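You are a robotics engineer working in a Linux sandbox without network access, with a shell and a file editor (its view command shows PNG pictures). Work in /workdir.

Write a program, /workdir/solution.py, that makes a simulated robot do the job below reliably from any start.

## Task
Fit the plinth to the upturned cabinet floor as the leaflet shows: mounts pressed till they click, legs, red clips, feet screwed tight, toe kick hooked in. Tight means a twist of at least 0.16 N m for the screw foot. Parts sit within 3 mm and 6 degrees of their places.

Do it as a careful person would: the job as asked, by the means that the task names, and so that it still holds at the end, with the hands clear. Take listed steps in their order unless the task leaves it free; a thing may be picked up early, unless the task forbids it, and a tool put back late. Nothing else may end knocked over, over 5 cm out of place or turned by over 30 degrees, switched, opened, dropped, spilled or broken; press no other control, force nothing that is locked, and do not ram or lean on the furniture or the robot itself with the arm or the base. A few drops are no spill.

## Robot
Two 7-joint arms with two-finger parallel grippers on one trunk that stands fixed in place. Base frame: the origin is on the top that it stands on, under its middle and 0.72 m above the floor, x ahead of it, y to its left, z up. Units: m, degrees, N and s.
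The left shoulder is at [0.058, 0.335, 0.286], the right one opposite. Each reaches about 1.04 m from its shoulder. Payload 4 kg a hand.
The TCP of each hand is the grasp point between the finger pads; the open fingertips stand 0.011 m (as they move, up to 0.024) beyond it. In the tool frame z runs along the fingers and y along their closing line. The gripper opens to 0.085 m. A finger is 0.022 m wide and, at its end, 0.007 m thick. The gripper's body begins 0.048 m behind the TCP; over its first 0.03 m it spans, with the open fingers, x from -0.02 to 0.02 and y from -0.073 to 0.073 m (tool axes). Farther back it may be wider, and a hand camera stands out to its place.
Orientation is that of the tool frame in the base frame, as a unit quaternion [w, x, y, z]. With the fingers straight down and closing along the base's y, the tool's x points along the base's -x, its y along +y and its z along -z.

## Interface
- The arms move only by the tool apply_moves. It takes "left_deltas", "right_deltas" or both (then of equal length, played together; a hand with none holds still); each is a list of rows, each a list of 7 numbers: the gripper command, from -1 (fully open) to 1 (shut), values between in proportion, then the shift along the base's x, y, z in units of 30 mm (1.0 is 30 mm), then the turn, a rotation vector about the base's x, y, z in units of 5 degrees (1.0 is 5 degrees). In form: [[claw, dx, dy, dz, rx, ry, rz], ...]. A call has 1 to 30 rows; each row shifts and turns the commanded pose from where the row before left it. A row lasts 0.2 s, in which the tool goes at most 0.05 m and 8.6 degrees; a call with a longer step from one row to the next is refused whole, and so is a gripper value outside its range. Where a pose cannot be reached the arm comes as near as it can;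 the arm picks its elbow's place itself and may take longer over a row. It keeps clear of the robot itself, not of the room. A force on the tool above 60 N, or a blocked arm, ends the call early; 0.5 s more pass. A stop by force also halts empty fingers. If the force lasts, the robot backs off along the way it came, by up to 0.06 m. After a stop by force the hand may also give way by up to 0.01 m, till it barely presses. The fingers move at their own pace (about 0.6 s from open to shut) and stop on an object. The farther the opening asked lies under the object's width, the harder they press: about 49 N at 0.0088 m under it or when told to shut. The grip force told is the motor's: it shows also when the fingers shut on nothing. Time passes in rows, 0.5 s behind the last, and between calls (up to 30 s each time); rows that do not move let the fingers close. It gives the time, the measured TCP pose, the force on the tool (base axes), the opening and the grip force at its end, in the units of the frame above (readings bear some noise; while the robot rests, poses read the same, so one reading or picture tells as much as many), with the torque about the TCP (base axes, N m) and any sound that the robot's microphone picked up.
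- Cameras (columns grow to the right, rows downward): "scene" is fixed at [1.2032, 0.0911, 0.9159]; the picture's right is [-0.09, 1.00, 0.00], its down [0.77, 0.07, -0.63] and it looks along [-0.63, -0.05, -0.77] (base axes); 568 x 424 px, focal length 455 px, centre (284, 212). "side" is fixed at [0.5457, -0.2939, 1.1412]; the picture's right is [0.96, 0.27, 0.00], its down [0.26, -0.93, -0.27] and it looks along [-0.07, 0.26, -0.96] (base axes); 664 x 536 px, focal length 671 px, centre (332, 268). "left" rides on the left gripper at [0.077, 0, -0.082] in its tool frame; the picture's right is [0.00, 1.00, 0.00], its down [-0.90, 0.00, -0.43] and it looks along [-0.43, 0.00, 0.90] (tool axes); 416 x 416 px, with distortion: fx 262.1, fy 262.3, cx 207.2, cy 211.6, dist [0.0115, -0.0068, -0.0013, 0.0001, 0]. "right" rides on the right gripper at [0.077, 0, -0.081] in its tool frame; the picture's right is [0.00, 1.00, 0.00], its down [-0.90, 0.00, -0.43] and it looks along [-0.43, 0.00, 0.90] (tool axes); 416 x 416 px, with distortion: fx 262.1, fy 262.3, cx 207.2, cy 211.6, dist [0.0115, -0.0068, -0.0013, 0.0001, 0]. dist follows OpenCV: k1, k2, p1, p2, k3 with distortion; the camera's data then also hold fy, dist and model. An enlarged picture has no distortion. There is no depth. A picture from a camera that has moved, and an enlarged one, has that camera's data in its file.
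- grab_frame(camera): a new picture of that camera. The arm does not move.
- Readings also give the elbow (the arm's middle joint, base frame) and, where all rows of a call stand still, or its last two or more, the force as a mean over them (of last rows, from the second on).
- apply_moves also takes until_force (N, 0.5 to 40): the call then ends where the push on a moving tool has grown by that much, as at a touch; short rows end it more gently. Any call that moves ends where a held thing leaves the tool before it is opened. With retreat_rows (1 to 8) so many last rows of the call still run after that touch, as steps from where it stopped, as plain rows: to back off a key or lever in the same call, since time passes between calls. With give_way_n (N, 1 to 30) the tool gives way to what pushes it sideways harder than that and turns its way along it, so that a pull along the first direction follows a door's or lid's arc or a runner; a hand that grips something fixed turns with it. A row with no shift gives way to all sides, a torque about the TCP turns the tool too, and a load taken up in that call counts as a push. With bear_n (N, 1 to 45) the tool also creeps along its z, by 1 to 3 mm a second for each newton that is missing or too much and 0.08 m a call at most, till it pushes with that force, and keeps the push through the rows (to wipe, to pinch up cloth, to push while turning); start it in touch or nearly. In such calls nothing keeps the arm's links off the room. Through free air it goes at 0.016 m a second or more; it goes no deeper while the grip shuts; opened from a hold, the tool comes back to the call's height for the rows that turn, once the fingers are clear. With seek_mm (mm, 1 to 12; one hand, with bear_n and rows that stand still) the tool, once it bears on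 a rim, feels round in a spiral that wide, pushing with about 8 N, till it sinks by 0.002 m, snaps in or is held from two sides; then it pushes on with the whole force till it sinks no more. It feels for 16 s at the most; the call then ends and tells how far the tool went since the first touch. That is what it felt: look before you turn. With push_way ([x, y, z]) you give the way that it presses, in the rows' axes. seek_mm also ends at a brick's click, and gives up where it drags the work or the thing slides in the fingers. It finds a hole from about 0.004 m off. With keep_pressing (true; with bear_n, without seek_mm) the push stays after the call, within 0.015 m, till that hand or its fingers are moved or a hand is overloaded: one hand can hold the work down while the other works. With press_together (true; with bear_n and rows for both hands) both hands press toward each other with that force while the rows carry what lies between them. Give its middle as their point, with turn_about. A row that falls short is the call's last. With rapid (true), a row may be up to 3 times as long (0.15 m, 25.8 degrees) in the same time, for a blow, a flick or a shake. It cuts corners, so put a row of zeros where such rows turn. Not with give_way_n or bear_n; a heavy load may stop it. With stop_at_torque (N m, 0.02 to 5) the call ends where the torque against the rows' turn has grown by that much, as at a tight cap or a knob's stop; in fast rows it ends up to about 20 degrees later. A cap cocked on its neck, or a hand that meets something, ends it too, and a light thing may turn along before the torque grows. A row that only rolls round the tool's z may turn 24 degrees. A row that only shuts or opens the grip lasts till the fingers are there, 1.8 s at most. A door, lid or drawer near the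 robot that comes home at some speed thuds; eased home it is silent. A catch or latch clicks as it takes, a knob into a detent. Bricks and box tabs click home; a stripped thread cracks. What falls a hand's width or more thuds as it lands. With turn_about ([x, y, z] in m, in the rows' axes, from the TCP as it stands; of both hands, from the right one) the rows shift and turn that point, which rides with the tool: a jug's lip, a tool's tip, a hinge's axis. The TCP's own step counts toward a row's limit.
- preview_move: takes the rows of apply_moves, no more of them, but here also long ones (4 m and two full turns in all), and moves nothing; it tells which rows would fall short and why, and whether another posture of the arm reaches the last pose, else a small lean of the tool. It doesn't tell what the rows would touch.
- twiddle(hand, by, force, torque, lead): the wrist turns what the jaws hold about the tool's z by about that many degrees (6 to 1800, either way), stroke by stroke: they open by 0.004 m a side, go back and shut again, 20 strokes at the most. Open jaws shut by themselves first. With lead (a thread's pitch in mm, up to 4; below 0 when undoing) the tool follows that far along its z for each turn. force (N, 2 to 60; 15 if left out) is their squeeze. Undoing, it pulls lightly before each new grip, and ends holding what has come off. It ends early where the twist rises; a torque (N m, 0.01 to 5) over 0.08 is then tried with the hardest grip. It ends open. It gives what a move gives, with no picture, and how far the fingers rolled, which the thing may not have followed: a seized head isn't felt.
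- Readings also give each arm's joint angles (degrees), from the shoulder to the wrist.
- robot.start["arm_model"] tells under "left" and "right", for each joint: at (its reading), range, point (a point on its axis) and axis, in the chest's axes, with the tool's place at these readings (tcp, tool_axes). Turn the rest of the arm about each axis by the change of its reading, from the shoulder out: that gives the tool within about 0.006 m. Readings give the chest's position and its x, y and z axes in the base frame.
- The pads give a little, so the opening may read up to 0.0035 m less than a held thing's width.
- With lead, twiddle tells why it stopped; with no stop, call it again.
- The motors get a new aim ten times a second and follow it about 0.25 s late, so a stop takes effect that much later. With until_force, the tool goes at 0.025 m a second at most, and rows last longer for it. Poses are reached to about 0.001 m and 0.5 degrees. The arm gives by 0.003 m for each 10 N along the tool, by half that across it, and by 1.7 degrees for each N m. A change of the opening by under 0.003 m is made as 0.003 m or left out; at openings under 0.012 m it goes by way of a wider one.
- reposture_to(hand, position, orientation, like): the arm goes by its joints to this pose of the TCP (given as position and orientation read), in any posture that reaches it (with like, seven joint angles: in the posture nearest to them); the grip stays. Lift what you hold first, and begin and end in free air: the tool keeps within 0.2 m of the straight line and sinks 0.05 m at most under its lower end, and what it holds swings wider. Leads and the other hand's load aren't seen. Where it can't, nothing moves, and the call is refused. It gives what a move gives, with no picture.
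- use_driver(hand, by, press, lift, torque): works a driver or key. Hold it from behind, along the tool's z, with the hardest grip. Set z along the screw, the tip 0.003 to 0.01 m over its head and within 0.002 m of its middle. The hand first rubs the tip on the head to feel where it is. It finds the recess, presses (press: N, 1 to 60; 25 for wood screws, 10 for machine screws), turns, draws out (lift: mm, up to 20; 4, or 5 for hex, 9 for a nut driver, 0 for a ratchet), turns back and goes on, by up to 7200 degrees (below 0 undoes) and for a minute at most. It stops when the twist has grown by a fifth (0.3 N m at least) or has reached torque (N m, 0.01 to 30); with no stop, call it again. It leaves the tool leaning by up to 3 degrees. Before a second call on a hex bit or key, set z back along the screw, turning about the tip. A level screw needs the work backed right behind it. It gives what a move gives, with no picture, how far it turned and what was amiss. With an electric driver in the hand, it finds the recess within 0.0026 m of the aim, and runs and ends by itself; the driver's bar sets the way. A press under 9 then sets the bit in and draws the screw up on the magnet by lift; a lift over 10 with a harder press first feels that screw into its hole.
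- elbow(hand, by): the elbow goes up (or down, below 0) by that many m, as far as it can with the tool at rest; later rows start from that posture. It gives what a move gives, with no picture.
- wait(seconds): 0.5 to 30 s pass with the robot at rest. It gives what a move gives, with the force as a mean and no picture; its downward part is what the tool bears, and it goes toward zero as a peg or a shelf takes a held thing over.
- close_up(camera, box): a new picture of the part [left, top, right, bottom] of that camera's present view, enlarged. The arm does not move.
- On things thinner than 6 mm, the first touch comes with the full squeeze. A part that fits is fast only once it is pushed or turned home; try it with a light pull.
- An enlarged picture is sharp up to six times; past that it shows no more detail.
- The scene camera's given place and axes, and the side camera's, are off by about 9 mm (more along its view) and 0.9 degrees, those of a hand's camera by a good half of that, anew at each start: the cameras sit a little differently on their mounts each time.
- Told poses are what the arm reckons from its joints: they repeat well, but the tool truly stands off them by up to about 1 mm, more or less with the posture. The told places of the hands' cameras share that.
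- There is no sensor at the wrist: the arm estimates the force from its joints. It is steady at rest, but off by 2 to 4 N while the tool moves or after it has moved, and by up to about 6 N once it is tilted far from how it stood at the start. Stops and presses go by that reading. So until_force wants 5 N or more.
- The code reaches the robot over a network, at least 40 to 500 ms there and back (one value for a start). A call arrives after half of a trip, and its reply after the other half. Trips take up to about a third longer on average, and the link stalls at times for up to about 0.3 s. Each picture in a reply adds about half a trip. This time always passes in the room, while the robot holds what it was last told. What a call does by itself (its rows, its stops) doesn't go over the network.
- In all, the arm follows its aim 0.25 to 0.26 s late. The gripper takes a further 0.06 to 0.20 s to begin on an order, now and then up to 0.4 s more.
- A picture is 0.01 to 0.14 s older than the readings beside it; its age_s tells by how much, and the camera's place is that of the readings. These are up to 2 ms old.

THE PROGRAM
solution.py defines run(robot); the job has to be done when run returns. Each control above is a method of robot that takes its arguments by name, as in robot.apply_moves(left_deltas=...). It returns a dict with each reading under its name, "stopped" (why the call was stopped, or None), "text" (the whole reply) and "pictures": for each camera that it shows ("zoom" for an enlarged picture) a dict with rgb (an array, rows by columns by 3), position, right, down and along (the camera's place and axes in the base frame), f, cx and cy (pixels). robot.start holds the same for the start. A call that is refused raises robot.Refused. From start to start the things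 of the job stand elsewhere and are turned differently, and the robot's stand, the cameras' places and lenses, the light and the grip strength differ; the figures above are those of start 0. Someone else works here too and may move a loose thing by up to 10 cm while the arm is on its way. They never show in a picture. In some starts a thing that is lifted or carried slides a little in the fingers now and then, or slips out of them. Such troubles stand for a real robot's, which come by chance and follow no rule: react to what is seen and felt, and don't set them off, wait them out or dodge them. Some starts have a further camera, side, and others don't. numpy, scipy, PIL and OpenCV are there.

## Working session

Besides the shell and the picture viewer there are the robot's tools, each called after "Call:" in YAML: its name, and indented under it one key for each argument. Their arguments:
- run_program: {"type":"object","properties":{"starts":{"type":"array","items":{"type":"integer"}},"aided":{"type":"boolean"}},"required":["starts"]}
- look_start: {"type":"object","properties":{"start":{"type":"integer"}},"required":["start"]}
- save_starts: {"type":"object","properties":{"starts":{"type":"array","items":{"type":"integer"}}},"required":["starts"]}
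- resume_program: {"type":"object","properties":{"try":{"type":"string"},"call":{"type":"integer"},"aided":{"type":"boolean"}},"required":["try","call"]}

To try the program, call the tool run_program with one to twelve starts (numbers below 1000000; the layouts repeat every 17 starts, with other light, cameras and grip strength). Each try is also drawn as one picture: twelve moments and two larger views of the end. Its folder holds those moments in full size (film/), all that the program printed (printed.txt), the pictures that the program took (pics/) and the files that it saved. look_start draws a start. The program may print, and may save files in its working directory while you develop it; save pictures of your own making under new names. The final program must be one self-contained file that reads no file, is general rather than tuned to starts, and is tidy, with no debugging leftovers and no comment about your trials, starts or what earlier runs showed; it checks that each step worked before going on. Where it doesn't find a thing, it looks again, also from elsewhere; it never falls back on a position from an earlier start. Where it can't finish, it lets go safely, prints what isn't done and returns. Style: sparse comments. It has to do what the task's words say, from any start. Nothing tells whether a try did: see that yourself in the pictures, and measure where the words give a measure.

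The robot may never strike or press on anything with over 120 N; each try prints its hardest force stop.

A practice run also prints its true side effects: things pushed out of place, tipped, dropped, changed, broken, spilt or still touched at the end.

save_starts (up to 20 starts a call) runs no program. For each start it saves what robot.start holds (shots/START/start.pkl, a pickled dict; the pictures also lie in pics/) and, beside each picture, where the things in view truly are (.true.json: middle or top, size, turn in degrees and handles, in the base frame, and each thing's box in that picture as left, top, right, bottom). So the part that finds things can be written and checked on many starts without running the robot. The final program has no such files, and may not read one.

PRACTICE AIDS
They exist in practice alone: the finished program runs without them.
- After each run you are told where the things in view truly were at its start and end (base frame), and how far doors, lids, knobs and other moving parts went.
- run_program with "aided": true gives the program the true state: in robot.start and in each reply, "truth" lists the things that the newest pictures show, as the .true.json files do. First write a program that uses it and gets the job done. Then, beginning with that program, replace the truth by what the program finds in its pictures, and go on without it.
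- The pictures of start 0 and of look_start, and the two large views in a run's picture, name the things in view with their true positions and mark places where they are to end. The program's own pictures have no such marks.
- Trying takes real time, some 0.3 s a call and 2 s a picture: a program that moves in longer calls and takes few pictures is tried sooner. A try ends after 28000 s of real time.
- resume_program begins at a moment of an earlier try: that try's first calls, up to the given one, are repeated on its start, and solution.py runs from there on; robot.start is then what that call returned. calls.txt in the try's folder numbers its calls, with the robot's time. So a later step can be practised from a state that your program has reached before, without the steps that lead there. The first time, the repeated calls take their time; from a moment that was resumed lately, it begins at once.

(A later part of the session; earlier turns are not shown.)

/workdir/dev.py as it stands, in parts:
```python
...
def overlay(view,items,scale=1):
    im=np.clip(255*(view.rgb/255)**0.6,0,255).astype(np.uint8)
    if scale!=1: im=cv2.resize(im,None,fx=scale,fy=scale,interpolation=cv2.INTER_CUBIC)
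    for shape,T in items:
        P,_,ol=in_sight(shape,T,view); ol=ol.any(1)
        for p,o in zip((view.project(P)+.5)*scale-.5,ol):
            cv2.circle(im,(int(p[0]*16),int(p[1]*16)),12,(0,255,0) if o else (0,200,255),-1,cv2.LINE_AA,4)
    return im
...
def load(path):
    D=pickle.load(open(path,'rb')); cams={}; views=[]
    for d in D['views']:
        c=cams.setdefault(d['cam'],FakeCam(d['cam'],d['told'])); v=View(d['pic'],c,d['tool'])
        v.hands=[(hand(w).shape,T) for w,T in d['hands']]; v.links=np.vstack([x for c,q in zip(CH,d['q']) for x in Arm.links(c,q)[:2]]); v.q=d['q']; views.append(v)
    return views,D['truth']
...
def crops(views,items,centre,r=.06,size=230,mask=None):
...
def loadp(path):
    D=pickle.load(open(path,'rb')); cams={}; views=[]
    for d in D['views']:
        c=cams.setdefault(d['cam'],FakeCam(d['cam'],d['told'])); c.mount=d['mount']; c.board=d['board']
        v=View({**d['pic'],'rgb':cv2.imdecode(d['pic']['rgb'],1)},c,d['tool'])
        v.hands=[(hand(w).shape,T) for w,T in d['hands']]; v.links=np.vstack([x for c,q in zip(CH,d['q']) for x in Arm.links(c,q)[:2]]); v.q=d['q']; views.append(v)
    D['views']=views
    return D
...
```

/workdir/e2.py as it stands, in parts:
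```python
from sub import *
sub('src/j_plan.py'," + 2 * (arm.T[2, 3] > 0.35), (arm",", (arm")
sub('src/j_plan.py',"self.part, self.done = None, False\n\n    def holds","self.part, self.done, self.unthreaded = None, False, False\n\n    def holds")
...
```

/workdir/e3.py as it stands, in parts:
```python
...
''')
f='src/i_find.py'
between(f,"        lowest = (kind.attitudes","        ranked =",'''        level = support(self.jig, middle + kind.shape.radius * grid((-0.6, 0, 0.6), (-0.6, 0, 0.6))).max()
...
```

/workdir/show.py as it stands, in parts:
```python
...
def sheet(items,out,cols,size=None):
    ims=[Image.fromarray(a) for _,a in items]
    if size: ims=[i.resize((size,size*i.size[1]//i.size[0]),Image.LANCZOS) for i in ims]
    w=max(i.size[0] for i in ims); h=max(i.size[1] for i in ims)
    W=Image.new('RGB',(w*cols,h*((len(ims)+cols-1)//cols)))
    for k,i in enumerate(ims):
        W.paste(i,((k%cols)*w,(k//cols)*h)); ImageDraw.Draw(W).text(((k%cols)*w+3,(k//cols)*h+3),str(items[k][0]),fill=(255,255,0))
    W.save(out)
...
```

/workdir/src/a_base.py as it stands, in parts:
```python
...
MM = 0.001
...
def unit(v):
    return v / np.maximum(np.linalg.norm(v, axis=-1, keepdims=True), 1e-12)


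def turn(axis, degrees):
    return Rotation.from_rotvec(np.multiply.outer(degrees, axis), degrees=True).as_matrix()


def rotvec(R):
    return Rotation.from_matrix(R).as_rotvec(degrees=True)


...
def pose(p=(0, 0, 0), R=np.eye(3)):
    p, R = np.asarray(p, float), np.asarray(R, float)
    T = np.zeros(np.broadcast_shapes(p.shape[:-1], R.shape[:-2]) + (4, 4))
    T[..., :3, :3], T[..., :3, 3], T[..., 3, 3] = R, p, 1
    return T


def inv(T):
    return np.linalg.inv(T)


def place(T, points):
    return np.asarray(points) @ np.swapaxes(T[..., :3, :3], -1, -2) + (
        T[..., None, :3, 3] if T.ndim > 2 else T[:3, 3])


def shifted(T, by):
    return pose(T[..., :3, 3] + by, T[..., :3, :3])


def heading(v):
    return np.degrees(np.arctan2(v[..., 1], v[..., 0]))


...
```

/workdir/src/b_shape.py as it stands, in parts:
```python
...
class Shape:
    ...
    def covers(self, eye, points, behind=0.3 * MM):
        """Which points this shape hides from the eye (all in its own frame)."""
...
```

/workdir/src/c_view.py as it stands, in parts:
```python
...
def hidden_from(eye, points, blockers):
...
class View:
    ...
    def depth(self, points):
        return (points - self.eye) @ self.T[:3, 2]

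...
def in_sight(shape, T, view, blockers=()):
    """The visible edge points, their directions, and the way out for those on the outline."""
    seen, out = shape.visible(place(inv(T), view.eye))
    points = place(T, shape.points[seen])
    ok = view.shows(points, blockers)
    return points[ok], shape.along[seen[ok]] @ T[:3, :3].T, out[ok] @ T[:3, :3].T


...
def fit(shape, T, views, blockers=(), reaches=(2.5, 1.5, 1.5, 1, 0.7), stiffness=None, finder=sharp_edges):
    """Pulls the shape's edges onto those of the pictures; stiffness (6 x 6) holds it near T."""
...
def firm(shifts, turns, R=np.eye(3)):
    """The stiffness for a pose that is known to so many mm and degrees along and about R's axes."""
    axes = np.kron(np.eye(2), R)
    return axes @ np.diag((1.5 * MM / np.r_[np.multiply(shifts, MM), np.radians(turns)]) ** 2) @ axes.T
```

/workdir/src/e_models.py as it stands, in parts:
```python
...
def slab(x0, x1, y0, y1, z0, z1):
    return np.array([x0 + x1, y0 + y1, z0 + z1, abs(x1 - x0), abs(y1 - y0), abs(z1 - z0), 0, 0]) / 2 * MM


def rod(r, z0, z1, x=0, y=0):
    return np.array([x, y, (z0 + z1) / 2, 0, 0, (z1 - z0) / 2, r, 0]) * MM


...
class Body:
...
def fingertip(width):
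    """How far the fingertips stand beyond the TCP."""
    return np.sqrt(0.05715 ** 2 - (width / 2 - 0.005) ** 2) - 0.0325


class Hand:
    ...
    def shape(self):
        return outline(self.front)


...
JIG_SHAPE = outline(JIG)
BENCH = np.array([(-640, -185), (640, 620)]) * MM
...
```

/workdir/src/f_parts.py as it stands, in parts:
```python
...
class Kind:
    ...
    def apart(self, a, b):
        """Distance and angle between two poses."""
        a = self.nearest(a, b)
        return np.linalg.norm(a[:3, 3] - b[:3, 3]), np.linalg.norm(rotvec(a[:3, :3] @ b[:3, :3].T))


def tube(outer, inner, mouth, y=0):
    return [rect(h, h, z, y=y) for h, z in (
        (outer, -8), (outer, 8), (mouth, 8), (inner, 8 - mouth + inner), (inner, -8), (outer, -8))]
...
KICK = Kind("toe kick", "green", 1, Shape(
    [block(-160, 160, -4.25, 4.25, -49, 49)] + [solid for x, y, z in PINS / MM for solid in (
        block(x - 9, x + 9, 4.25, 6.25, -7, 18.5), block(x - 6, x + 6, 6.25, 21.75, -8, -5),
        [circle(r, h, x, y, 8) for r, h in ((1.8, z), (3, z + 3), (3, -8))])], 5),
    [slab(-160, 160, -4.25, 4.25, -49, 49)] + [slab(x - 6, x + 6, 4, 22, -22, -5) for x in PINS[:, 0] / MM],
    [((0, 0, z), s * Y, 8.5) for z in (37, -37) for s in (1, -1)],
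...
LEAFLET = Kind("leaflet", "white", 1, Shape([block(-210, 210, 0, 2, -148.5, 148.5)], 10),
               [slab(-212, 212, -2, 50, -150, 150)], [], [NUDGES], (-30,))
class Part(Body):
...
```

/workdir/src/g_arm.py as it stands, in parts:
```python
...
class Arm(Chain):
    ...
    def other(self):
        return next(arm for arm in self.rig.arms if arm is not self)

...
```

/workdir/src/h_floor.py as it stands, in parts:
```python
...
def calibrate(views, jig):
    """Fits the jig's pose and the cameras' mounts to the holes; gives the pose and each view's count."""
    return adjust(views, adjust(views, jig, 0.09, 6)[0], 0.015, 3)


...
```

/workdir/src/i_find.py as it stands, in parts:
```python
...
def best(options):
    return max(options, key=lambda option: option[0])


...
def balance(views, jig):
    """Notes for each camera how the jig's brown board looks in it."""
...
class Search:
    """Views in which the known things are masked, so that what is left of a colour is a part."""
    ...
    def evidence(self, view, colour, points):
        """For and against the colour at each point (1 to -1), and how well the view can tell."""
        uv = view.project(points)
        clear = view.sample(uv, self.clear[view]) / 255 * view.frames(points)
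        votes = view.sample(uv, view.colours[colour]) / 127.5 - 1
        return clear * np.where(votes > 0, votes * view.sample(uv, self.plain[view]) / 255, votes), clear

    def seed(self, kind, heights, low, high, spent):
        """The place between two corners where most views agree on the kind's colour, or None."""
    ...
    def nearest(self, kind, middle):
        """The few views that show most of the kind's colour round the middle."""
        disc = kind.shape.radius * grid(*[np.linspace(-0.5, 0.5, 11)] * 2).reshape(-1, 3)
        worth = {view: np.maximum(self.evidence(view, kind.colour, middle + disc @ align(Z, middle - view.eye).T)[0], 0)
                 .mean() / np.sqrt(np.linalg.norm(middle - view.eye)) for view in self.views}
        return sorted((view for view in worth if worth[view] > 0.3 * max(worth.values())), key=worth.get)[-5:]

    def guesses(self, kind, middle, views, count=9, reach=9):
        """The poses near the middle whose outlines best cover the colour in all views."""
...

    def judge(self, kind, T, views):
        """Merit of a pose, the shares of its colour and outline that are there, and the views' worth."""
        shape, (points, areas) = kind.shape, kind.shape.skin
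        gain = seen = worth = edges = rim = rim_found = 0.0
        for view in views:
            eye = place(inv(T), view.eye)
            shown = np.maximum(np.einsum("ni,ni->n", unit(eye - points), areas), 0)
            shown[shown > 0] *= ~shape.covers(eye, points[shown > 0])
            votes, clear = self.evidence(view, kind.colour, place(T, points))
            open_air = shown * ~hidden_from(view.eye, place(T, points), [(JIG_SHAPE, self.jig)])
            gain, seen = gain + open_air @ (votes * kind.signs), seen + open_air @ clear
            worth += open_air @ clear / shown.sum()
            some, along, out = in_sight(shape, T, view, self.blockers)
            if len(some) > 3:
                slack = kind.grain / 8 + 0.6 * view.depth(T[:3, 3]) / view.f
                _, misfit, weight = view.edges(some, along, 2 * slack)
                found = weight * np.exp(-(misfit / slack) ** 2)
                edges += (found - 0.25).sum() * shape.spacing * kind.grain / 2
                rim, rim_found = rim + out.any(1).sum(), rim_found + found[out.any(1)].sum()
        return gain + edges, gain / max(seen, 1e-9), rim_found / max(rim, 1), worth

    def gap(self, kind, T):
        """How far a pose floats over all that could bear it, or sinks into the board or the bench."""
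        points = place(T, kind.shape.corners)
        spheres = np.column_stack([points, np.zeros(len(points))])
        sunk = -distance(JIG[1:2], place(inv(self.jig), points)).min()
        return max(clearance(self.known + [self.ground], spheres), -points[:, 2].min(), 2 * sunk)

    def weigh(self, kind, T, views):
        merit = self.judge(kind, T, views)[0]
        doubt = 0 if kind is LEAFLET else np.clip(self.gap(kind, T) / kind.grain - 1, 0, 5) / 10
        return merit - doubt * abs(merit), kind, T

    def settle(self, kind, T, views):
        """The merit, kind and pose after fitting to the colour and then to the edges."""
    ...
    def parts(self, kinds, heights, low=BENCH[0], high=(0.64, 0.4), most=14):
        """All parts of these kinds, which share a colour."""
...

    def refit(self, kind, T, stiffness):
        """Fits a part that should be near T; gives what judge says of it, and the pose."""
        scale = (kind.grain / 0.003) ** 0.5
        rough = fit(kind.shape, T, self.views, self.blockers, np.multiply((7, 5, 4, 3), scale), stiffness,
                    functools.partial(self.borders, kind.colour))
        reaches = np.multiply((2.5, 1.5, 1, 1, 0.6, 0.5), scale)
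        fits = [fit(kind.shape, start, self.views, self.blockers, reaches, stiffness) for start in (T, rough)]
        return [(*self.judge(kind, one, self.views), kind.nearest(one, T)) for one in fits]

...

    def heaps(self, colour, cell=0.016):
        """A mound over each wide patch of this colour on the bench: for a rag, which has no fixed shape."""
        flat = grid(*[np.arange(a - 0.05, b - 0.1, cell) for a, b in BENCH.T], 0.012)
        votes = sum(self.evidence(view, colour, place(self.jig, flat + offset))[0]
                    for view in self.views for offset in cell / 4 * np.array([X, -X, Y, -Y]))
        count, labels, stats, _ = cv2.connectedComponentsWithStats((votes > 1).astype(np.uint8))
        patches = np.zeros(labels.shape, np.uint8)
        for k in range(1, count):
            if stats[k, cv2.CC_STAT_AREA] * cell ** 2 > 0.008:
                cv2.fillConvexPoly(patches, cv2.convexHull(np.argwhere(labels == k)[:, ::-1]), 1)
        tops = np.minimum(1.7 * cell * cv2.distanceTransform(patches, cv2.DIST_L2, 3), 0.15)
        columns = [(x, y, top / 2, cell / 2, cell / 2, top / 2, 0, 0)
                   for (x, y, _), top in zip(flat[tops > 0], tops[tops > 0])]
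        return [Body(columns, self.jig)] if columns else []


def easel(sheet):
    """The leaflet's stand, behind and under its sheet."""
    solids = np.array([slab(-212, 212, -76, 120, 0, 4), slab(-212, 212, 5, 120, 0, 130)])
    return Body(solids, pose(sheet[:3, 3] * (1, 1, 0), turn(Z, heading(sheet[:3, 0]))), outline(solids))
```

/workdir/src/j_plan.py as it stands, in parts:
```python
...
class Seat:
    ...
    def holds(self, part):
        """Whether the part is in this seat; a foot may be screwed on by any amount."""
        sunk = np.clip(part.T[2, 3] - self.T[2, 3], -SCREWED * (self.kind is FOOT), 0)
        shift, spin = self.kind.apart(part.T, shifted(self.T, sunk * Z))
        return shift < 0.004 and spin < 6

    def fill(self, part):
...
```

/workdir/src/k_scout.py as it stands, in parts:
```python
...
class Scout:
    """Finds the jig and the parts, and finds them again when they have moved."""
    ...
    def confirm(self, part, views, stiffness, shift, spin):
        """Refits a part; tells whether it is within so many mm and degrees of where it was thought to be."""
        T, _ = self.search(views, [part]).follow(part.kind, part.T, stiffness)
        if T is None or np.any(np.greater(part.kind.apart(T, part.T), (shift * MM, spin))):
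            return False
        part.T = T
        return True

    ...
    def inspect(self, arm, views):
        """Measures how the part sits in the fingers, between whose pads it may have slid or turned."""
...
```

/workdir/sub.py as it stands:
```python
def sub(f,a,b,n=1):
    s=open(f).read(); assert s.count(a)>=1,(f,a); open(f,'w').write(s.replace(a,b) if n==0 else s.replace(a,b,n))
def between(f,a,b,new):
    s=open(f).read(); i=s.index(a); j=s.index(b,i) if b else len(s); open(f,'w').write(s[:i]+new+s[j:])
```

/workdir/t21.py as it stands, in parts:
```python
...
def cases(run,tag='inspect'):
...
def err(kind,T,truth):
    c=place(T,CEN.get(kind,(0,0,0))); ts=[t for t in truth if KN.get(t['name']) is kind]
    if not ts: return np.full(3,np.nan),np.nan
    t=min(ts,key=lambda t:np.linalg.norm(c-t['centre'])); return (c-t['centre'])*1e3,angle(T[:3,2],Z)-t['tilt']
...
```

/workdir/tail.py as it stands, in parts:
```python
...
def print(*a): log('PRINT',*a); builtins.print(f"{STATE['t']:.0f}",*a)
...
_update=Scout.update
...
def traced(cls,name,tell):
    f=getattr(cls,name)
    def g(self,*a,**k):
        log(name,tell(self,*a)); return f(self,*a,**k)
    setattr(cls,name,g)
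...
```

```bash
cd /workdir; python3 - <<'EOF'
from sub import *
between('src/k_scout.py','    def inspect(self',None,'''    def inspect(self, arm, views):
        """Measures how the part sits in the fingers, between whose pads it may have slid or turned."""
        part, search = arm.load, self.search(views, [arm.load])
        pads = arm.T @ pose((fingertip(arm.held) - 0.01) * Z)

        def tried(T, spin=20):
            fits = search.refit(part.kind, T, firm((4, 0.6, 3), (1, spin, 1), arm.T[:3, :3]))
            return best((outline - 0.002 * part.kind.apart(one, part.T)[1], one) for _, _, outline, _, one in fits)

        match, T = tried(part.T, 8)
        if match < 0.8 or np.any(np.greater(part.kind.apart(T, part.T), (0.002, 2))):
            moves = itertools.product((0, 15, -15, 30, -30), (0, 0.006, -0.006), (0, 0.007, -0.007))
            found = [tried(pads @ pose((x, 0, z), turn(Y, spin)) @ inv(pads) @ part.T) for spin, x, z in moves]
            found = sorted(found, key=lambda option: option[0])[-4:]
            for _ in range(2):
                found = [best((option, tried(option[1]))) for option in found]
            match, T = best([(match + 0.02, T), *found])
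        if match > 0.6:
            part.T, arm.grip = T, inv(arm.T) @ T
        return match > 0.6
''')
EOF
cat > t22.py <<'EOF'
from t21 import *
rng=np.random.default_rng(0); rows=[]
class A: pass
for run in sys.argv[1:]:
    for n,D,kind,s in cases(run):
        if len(D['views'])>1: continue
        v=D['views'][0]; sh,tool=v.hands[v.camera.name=='right']; st=firm((4,.6,3),(1,8,1),tool[:3,:3])
        g=max(s.refit(kind,D['T'],st),key=lambda r:r[2]); e,a=err(kind,g[4],D['truth'])
        if g[2]<.66 or np.linalg.norm(e)>2.5 or abs(a)>2 or rng.random()<.4: continue
        G=g[4]; pads=tool@pose(.013*Z)
        spin,x,z=rng.uniform(-1,1,3)*(30,.008,.008)*(0.2 if kind is KICK else 1)
        arm=A(); arm.load=Part(kind,pads@pose((x,0,z),turn(Y,spin))@inv(pads)@G); arm.T=tool; arm.held=.03
        sc=Scout(None); sc.search=lambda *a:s; t0=time.time(); ok=sc.inspect(arm,D['views'])
        d,an=kind.apart(arm.load.T,G); rows.append((d*1e3,an,time.time()-t0))
        if not ok or d>.0012 or an>2.5: print(run,n,kind.name,ok,f'{d*1e3:.1f} {an:.1f} true {g[2]:.2f} now {s.judge(kind,arm.load.T,D["views"])[2]:.2f} w {g[3]:.1f} start {spin:.0f} {x*1e3:.0f} {z*1e3:.0f}',flush=True)
rows=np.array(rows); print(len(rows),np.percentile(rows,[50,90,100],axis=0))
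EOF
export OMP_NUM_THREADS=1; (timeout 500 python3 t22.py 017_start43 017_start37 & timeout 500 python3 t22.py 017_start34 017_start40; wait) 2>&1 | grep -v Warn
```

```text
017_start34 p0217 mount True 0.9 4.3 true 0.81 now 0.81 w 0.1 start 9 2 -2
017_start43 p0361 leg True 1.2 2.1 true 0.93 now 0.92 w 0.8 start -9 1 -3
017_start34 p0289 leg True 10.2 23.2 true 0.66 now 0.85 w 0.6 start -10 -2 6
017_start43 p0596 leg True 1.5 1.3 true 0.78 now 0.93 w 0.7 start -4 2 8
017_start34 p0637 foot True 3.9 21.5 true 0.84 now 0.84 w 0.9 start -28 4 -8
017_start34 p0700 toe kick True 3.2 3.4 true 0.85 now 0.86 w 0.3 start -3 -1 -1
017_start43 p1092 toe kick True 2.6 4.7 true 0.83 now 0.84 w 0.3 start -5 -0 -0
017_start40 p0315 leg True 6.4 2.2 true 0.77 now 0.76 w 0.6 start 10 7 7
54 [[ 0.2  0.1  1.6]
 [ 0.8  1.2  2.5]
 [10.2 23.2  2.8]]
017_start37 p0646 toe kick True 13.3 0.3 true 0.77 now 0.80 w 0.3 start -0 1 1
67 [[ 0.2  0.1  1.6]
 [ 0.9  1.   2.5]
 [13.3  4.7  3.1]]
```

```bash
cd /workdir; cat > t23.py <<'EOF'
from t21 import *
class A: pass
items=[]
for run,want in (('017_start34',('p0289','p0637')),('017_start40',('p0315',))):
    for n,D,kind,s in cases(run):
        if n not in want: continue
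        v=D['views'][0]; sh,tool=v.hands[v.camera.name=='right']; st=firm((4,.6,3),(1,8,1),tool[:3,:3])
        g=max(s.refit(kind,D['T'],st),key=lambda r:r[2]); G=g[4]; pads=tool@pose(.013*Z)
        spin,x,z={'p0289':(-10,-2,6),'p0637':(-28,4,-8),'p0315':(10,7,7)}[n]
        arm=A(); arm.load=Part(kind,pads@pose((x*MM,0,z*MM),turn(Y,spin))@inv(pads)@G); arm.T=tool; arm.held=.03
        sc=Scout(None); sc.search=lambda *a:s; sc.inspect(arm,D['views'])
        for T in (G,arm.load.T): j=s.judge(kind,T,D['views']); items.append((f'{n} m{j[0]*1e6:.0f} c{j[1]:.2f} o{j[2]:.2f}',overlay(v,[(kind.shape,T)])))
sheet(items,'v/a.png',4,400)
EOF
python3 t23.py
```

```text
(no output)
```

View /workdir/v/a.png

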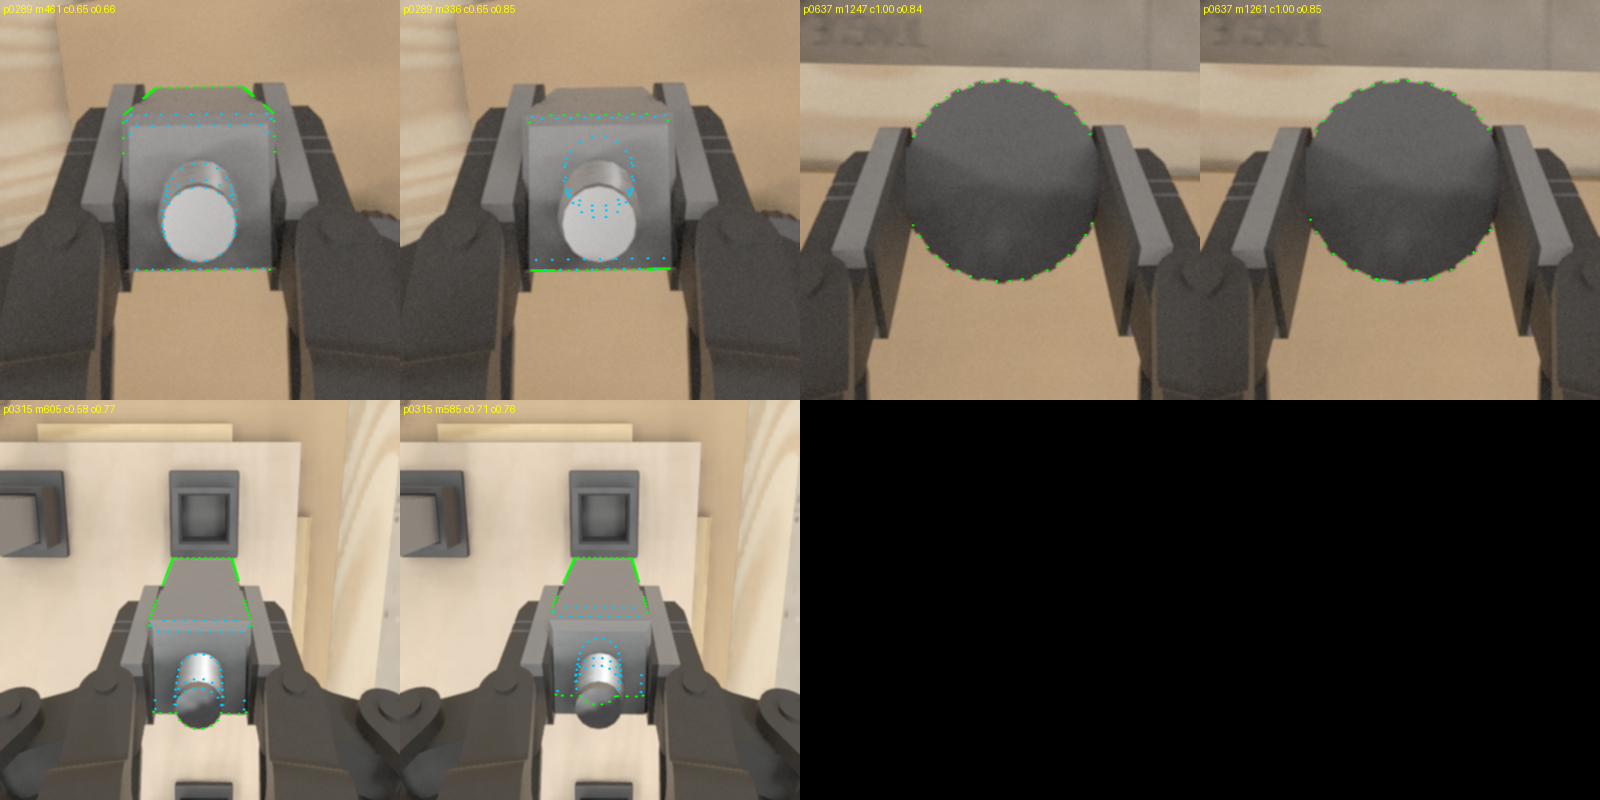

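```bash
cd /workdir; python3 - <<'EOF'
from sub import *
f='src/i_find.py'
between(f,'    def judge(self','    def gap(self','''    def traced(self, kind, T, views):
        """For each edge point in sight: how surely it is there, whether it is on the outline, how long it looks."""
        rows = [np.zeros((3, 0))]
        for view in views:
            points, along, out = in_sight(kind.shape, T, view, self.blockers)
            if len(points) > 3:
                slack = kind.grain / 8 + 0.6 * view.depth(T[:3, 3]) / view.f
                _, misfit, weight = view.edges(points, along, 2 * slack)
                length = np.linalg.norm(np.cross(along, unit(points - view.eye)), axis=1)
                rows.append([weight * np.exp(-(misfit / slack) ** 2), out.any(1), length])
        return np.hstack(rows)

    def judge(self, kind, T, views):
        """Merit of a pose, the shares of its colour and outline that are there, and the views' worth."""
        shape, (points, areas) = kind.shape, kind.shape.skin
        gain = seen = worth = 0.0
        for view in views:
            eye = place(inv(T), view.eye)
            shown = np.maximum(np.einsum("ni,ni->n", unit(eye - points), areas), 0)
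            shown[shown > 0] *= ~shape.covers(eye, points[shown > 0])
            votes, clear = self.evidence(view, kind.colour, place(T, points))
            open_air = shown * ~hidden_from(view.eye, place(T, points), [(JIG_SHAPE, self.jig)])
            gain, seen = gain + open_air @ (votes * kind.signs), seen + open_air @ clear
            worth += open_air @ clear / shown.sum()
        found, outer, length = self.traced(kind, T, views)
        edges = (found - 0.25).sum() * shape.spacing * kind.grain / 2
        return gain + edges, gain / max(seen, 1e-9), found @ (outer * length) / max(outer @ length, 1), worth

''')
between(f,'    def refit(self','    def heaps(','''    def refits(self, kind, T, stiffness):
        """Two fits of a part that should be near T: by its edges, and by its colour first."""
        scale = (kind.grain / 0.003) ** 0.5
        rough = fit(kind.shape, T, self.views, self.blockers, np.multiply((7, 5, 4, 3), scale), stiffness,
                    functools.partial(self.borders, kind.colour))
        reaches = np.multiply((2.5, 1.5, 1, 1, 0.6, 0.5), scale)
        return [kind.nearest(fit(kind.shape, start, self.views, self.blockers, reaches, stiffness), T)
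                for start in (T, rough)]

    def follow(self, kind, T, stiffness):
        """The pose of a part that should be near T, or None if it is not there, and the views' worth."""
        fits = self.refits(kind, T, stiffness)
        _, colour, outline, worth, found = best((*self.judge(kind, one, self.views), one) for one in fits)
        return found if outline > max(0.4, 0.68 - colour / 2) else None, worth

''')
between('src/k_scout.py','    def inspect(self',None,'''    def inspect(self, arm, views):
        """Measures how the part sits in the fingers, between whose pads it may have slid or turned."""
        part, kind, search = arm.load, arm.load.kind, self.search(views, [arm.load])
        pads = arm.T @ pose((fingertip(arm.held) - 0.01) * Z)

        def rated(T):
            found, outer, length = search.traced(kind, T, views)
            weight = length * (1 + outer)
            return found @ weight / (weight.sum() + 10) - np.dot(kind.apart(T, part.T), (4, 0.002)), T

        def tried(T, spin=20):
            return best(map(rated, search.refits(kind, T, firm((4, 0.6, 3), (1, spin, 1), arm.T[:3, :3]))))

        found = [tried(part.T, 8)]
        if search.judge(kind, found[0][1], views)[2] < 0.8 or not kind.near(found[0][1], part.T, 2, 2):
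            moves = itertools.product((0, 15, -15, 30, -30), (0, 0.006, -0.006), (0, 0.007, -0.007))
            others = [tried(pads @ pose((x, 0, z), turn(Y, spin)) @ inv(pads) @ part.T) for spin, x, z in moves]
            found += [best((other, tried(other[1]))) for other in sorted(others, key=lambda other: other[0])[-5:]]
        T = best(found)[1]
        if search.judge(kind, T, views)[2] < 0.6:
            return False
        part.T, arm.grip = T, inv(arm.T) @ T
        return True
''')
sub('src/k_scout.py','if T is None or np.any(np.greater(part.kind.apart(T, part.T), (shift * MM, spin))):','if T is None or not part.kind.near(T, part.T, shift, spin):')
sub('src/f_parts.py','''        return np.linalg.norm(a[:3, 3] - b[:3, 3]), np.linalg.norm(rotvec(a[:3, :3] @ b[:3, :3].T))
''','''        return np.linalg.norm(a[:3, 3] - b[:3, 3]), np.linalg.norm(rotvec(a[:3, :3] @ b[:3, :3].T))

    def near(self, a, b, millimetres, degrees):
        return bool(np.less(self.apart(a, b), (millimetres * MM, degrees)).all())
''')
sub('src/j_plan.py','''        shift, spin = self.kind.apart(part.T, shifted(self.T, sunk * Z))
        return shift < 0.004 and spin < 6
''','''        return self.kind.near(part.T, shifted(self.T, sunk * Z), 4, 6)
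''')
sub('t22.py',"g=max(s.refit(kind,D['T'],st),key=lambda r:r[2])","g=max([(*s.judge(kind,P,D['views']),P) for P in s.refits(kind,D['T'],st)],key=lambda r:r[2])")
sub('t22.py',"or rng.random()<.4","")
EOF
export OMP_NUM_THREADS=1; (timeout 560 python3 t22.py 017_start43 017_start37 & timeout 560 python3 t22.py 017_start34 017_start40 017_start46; wait) 2>&1 | grep -v Warn
```

```text
017_start34 p0294 leg True 2.3 0.8 true 0.80 now 0.66 w 0.4 start -9 1 -3
017_start43 p0596 leg True 1.4 1.3 true 0.74 now 0.93 w 0.7 start -24 2 7
017_start34 p0637 foot True 3.9 21.5 true 0.84 now 0.81 w 0.9 start -21 8 6
017_start34 p0642 foot True 1.2 4.0 true 0.82 now 0.82 w 0.8 start 19 -0 -4
017_start34 p0700 toe kick True 2.0 4.0 true 0.86 now 0.84 w 0.3 start -6 1 0
017_start43 p1092 toe kick True 1.9 0.2 true 0.85 now 0.87 w 0.3 start 1 1 -1
017_start40 p0245 leg True 3.5 1.6 true 0.82 now 0.73 w 0.6 start -5 5 2
017_start40 p0594 toe kick True 4.3 2.3 true 0.85 now 0.92 w 0.3 start -5 -0 1
017_start37 p0577 foot True 2.9 20.2 true 0.94 now 0.83 w 0.5 start -19 7 5
77 [[ 0.2  0.1  1.5]
 [ 0.6  0.4  2. ]
 [ 4.3 21.5  2.9]]
017_start37 p0646 toe kick True 4.0 2.6 true 0.79 now 0.83 w 0.3 start 6 1 -0
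85 [[ 0.2  0.2  1.3]
 [ 0.7  0.7  2. ]
 [ 4.  20.2  2.7]]
```

```bash
cd /workdir; export OMP_NUM_THREADS=1; (python3 t16.py 017_start49 017_start43 017_start34 & python3 t16.py 017_start35 017_start46 017_start37; wait) 2>&1 | grep -v Warn; cat all7.sh
```

```text
017_start49 first [0.5419 0.0063] jig [ 0.4985 -0.0108] 45.02 [8, 4, 5, 7, 8, 8, 8, 8, 8, 0, 5, 0, 8, 8, 7, 8] rss 254
  leaflet 1 missing 0 t11.1/180 m0.5/0 m0.6/1 m0.3/0 f0.8/0 f0.4/1 f0.6/1 m0.4/-1 f0.3/1 c0.7/0 c0.3/0 l0.6/0 l0.9/0 l0.4/0 l0.5/0 cpu 55 rss 532
017_start35 first [ 0.543 -0.013] jig [ 0.4983 -0.0103] 45.0 [8, 8, 4, 4, 7, 8, 8, 8, 8, 8, 3, 6, 0, 8, 8, 8, 8] rss 263
  leaflet 1 missing 0 t0.3/0 m0.7/0 m0.2/0 m0.6/1 m0.4/0 f0.4/0 f0.6/1 f0.6/0 f0.6/-0 c0.6/-0 c0.8/0 l0.2/-0 l0.4/0 l0.6/0 l0.3/0 cpu 56 rss 565
017_start43 first [ 0.475 -0.026] jig [ 0.498  -0.0105] 45.04 [8, 8, 0, 4, 6, 8, 8, 3, 7, 4, 8, 8] rss 532
  leaflet 1 missing 0 t0.9/0 m0.4/0 m0.7/0 m1.1/1 m0.5/-0 f0.8/1 f0.9/0 f0.9/-1 f0.5/-1 c0.8/0 c1.0/0 l1.0/-0 l0.7/0 l0.6/0 l0.6/0 cpu 48 rss 532
017_start46 first [0.5657 0.0281] jig [0.5601 0.0448] 89.98 [8, 8, 4, 8, 8, 8, 8, 3, 8, 4, 8, 8] rss 565
  leaflet 1 missing 0 t0.9/0 m0.2/0 m0.6/0 m0.7/1 m0.3/0 f0.2/0 f0.3/0 f0.2/1 f0.6/-0 c0.5/1 c0.6/0 l0.4/0 l0.4/0 l0.3/0 l0.3/0 cpu 48 rss 565
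017_start37 first [ 0.5105 -0.0053] jig [ 0.4986 -0.0106] 45.02 [8, 8, 4, 3, 8, 8, 8, 6, 3, 0, 8, 8] rss 565
  leaflet 1 missing 0 t0.5/0 m0.1/0 m0.5/-0 m0.6/1 m0.7/1 f0.2/0 f0.3/1 f0.5/1 f0.4/-1 c0.5/-0 c0.3/0 l0.3/-0 l0.4/0 l0.4/0 l0.5/0 cpu 48 rss 565
017_start34 first [ 0.5202 -0.0261] jig [ 0.4984 -0.0107] 45.0 [8, 8, 4, 6, 5, 8, 8, 3, 6, 4, 8, 8] rss 532
  leaflet 1 missing 0 t0.5/0 m0.8/0 m1.0/0 m0.6/0 m0.4/0 f0.6/1 f0.4/1 f0.5/1 f0.1/1 c0.2/0 c0.4/-0 l0.4/-0 l0.4/0 l0.4/0 l0.5/0 cpu 49 rss 532
export OMP_NUM_THREADS=1 OPENBLAS_NUM_THREADS=1
(python3 t7.py q 0 1 2 3 4 5 6 7 > v/o1.txt &  python3 t7.py q 8 9 10 11 12 13 14 15 50 > v/o2.txt; wait) 2>&1; cat v/o1.txt v/o2.txt | cut -c1-130
```

```bash
cd /workdir; cat > t24.py <<'EOF'
from t16 import *
def prep(run):
    f=sorted(glob.glob(f'runs/{run}/p*_update.pkl'))[0]; D=loadp(f); vs=D['views']
    for v in vs: v.camera.mount=v.camera.told; v.T=v.tool@v.camera.told
    J,counts=calibrate(vs,next(j for j in map(find_floor,vs) if j is not None)); balance(vs,J)
    return vs,J,D['truth']
if __name__=='__main__':
    vs,J,tr=prep(sys.argv[1]); s=Search(vs,J,[]); P=s.parts((KICK,),(.05,),most=1)[0]; s=Search(vs,J,[])
    print(inv(J)@P.T,[t for t in tr if t['name']=='toe kick'])
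    for tw in [np.eye(4)]+list(KICK.twins[2]):
        T=fit(KICK.shape,P.T@tw,vs,s.blockers); print((inv(J)@T)[:3,:3].diagonal().round(),np.array(s.judge(KICK,T,vs))*(1e6,1,1,1),np.array([s.judge(KICK,T,[v])[0]*1e6 for v in vs]).round())
    sheet(crops(vs,[(KICK.shape,P.T)],P.T[:3,3]+.08*P.T[:3,0],.1,380)[:6]+crops(vs,[(KICK.shape,P.T)],P.T[:3,3]-.08*P.T[:3,0],.1,380)[-6:],'v/a.png',4,380)
EOF
python3 t24.py 017_start49 2>&1 | grep -v Warn
```

```text
[[ 1.      0.0001  0.0006  0.0001]
 [-0.0001  1.     -0.003   0.1551]
 [-0.0006  0.003   1.      0.063 ]
 [ 0.      0.      0.      1.    ]] [{'name': 'toe kick', 'centre': [0.383, 0.105, 0.063], 'size': [0.32, 0.026, 0.098], 'yaw': 45.0, 'tilt': 0, 'foot_top_z': [0.014, 0.112]}]
[1. 1. 1.] [212828.1327      0.9793      0.7594     12.0243] [16966.  3240. 22749.  7445. 10233. 24925. 27731. 16489. 14311.  1800.  8658.   755. 18649. 10515. 10247. 18116.]
[ 1. -1. -1.] [185599.4246      0.8902      0.7162     12.0399] [14681.  2383. 20182.  5978.  8740. 22691. 25054. 14372. 11770.  1318.  7282.   753. 16653.  9011.  8746. 15986.]
[-1.  1. -1.] [208121.7282      0.9704      0.7343     12.0173] [16962.  3244. 22747.  6613. 10022. 24922. 27731. 16492. 12171.  1807.  7022.   753. 18653. 10663. 10196. 18123.]
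[-1. -1.  1.] [182642.2192      0.8676      0.7043     12.0472] [14539.  2306. 19793.  5857.  8812. 21834. 24545. 14087. 11757.  1435.  7279.   753. 16216.  9047.  8676. 15708.]
```

View /workdir/v/a.png

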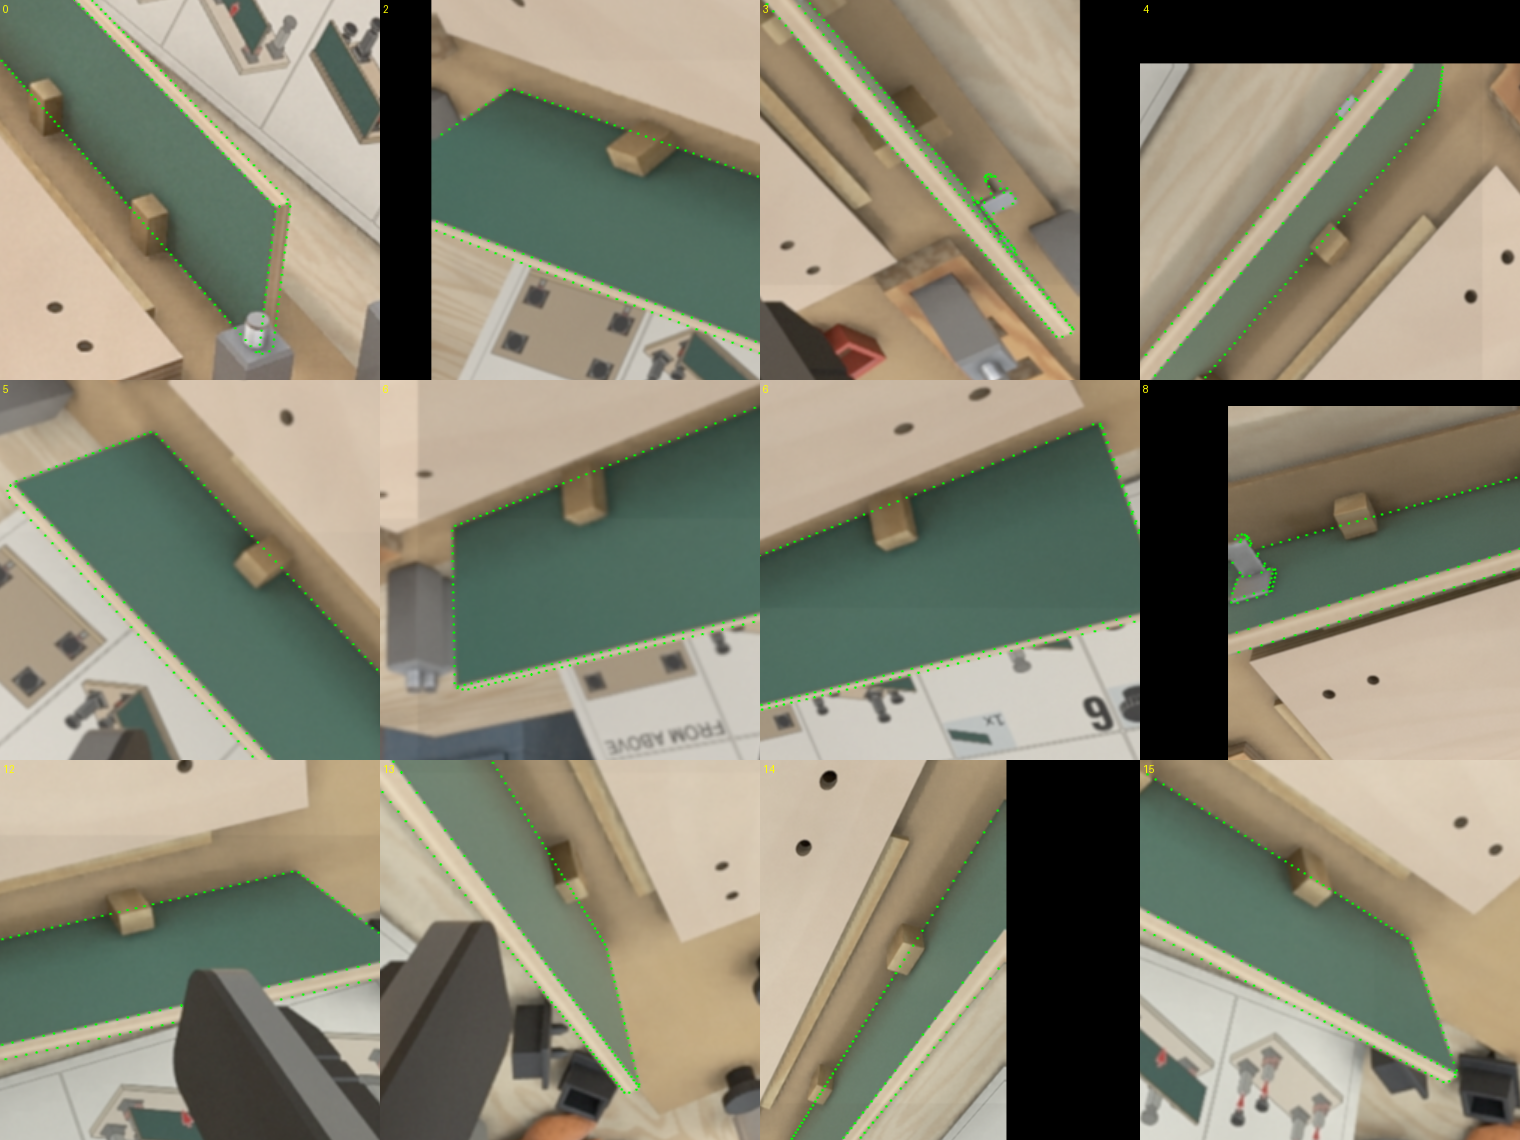

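```bash
cd /workdir; cat > t25.py <<'EOF'
from t24 import *
np.set_printoptions(precision=1)
vs,J,tr=prep(sys.argv[1])
mast=np.array([rod(48,0,70),rod(32,70,90),slab(-102,69,-26,26,84,112),rod(22,110,1200)]); known=[Body(mast,shape=outline(mast))]+[Body(c,shape=outline(c)) for c in (np.array([rod(50,0,335,60,y)]) for y in (330,-330))]
sh=Search(vs,J,known).parts((LEAFLET,),(0.1,),most=1); known+=[Body(sh[0].solids,sh[0].T,LEAFLET.shape),easel(sh[0].T)]
s=Search(vs,J,known); m=s.seed(KICK,(.05,),BENCH[0],(.64,.4),[]); print(place(inv(J),m)*1e3)
views=s.nearest(KICK,m); print([vs.index(v) for v in views])
def d(T): L=inv(J)@T; return f'{L[:3,3]*1e3} {L[:3,:3].diagonal()} {heading(L[:3,0]):.1f}'
opts=[]
for T in s.guesses(KICK,m,views): o=s.settle(KICK,T,views); opts.append(o); print(d(T),'->',d(o[2]),o[0]*1e6)
T=best(opts)[2]
for twins in KICK.twins:
    options=[s.weigh(KICK,fit(KICK.shape,T@tw,vs,s.blockers),vs) for tw in (np.eye(4),*twins)]
    for o in options: print('   ',d(o[2]),o[0]*1e6)
    T=best(options)[2]; print()
EOF
python3 t25.py 017_start49 2>&1 | grep -v Warn
```

```text
[ 16. 155.  64.]
[2, 7, 5, 12, 15]
[  1.2 155.   64. ] [1. 1. 1.] -1.0 -> [  0.7 147.3  62.3] [1. 1. 1.] 0.0 50588.730592323314
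[ -6.2 192.   43.1] [ 1. -0. -0.] -1.0 -> [ -1.3 197.2  22.3] [1. 0. 0.] -0.0 50561.5258459214
[  1.2 155.   64. ] [ 1. -1. -1.] -1.0 -> [  0.7 147.3  62.3] [ 1. -1. -1.] 0.0 39987.18526987092
[  1.2 155.   64. ] [-1. -1.  1.] 179.0 -> [  0.1 150.9  62.3] [-1. -1.  1.] 178.3 48805.38630917869
[  1.2 155.   64. ] [-1.  1. -1.] 179.0 -> [  0.7 147.3  62.3] [-1.  1. -1.] -180.0 50588.74451260625
[ -6.2 192.   43.1] [-1.  0. -0.] 179.0 -> [ -1.3 197.2  22.3] [-1.  0. -0.] 180.0 52266.52642058621
[ -6.2 192.   43.1] [1. 0. 0.] -1.0 -> [-10.3 178.2   5. ] [ 1. -0. -0.] -0.1 27805.80062192753
[ -6.2 192.   43.1] [-1. -0.  0.] 179.0 -> [-10.3 178.1   5. ] [-1. -0.  0.] 179.9 27067.731952697988
[-21.  221.6  43.1] [-0.9  0.9 -1. ] 151.0 -> [  0.1 156.3  49.5] [-1.  1. -1.] -180.0 59817.243828571365
    [  0.1 155.2  50.9] [-1.  1. -1.] -180.0 117124.89633284134
    [ -3.3 156.2  48.8] [-1.  1. -1.] -180.0 108526.38802002721
    [  3.1 155.5  49.7] [-1.  1. -1.] -179.7 108172.80661230575
    [  0.1 159.6  50.5] [-1.  1. -1.] 178.4 112995.96957051534
    [  0.1 159.5  50.6] [-1.  1. -1.] -178.4 111958.94490351668
    [  0.1 151.5  51. ] [-1.  1. -1.] 178.6 88249.26056655703
    [  0.1 151.7  51.3] [-1.  1. -1.] -178.7 94811.60657693626
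    [  0.2 163.2  50. ] [-1.  1. -1.] -179.9 110125.70456280709
    [  0.1 147.6  50.9] [-1.  1. -1.] 180.0 63502.76991682165

    [  0.1 155.2  51.6] [-1.  1. -1.] -180.0 116731.95705213437
    [ -2.5 155.4  51.4] [-1.  1. -1.] 179.9 107992.27601588905
    [  2.9 155.   51.9] [-1.  1. -1.] -179.8 107599.81622226712
    [ -0.  159.1  51.6] [-1.  1. -1.] 178.6 114243.10073879597
    [  0.1 159.3  51.4] [-1.  1. -1.] -178.5 112333.27277458832
    [  0.1 151.1  51.9] [-1.  1. -1.] 178.5 87558.13162213232
    [  0.  151.4  52.2] [-1.  1. -1.] -178.6 95338.51747571291

    [  0.1 155.1  51.9] [-1.  1. -1.] -180.0 116309.06878613717
    [  0.1 155.2  52. ] [-1. -1.  1.] -180.0 93408.38573818775
    [  0.1 155.1  51.9] [1. 1. 1.] 0.0 116139.78261799077
    [  0.1 155.2  52. ] [ 1. -1. -1.] 0.0 94077.0149793067
```

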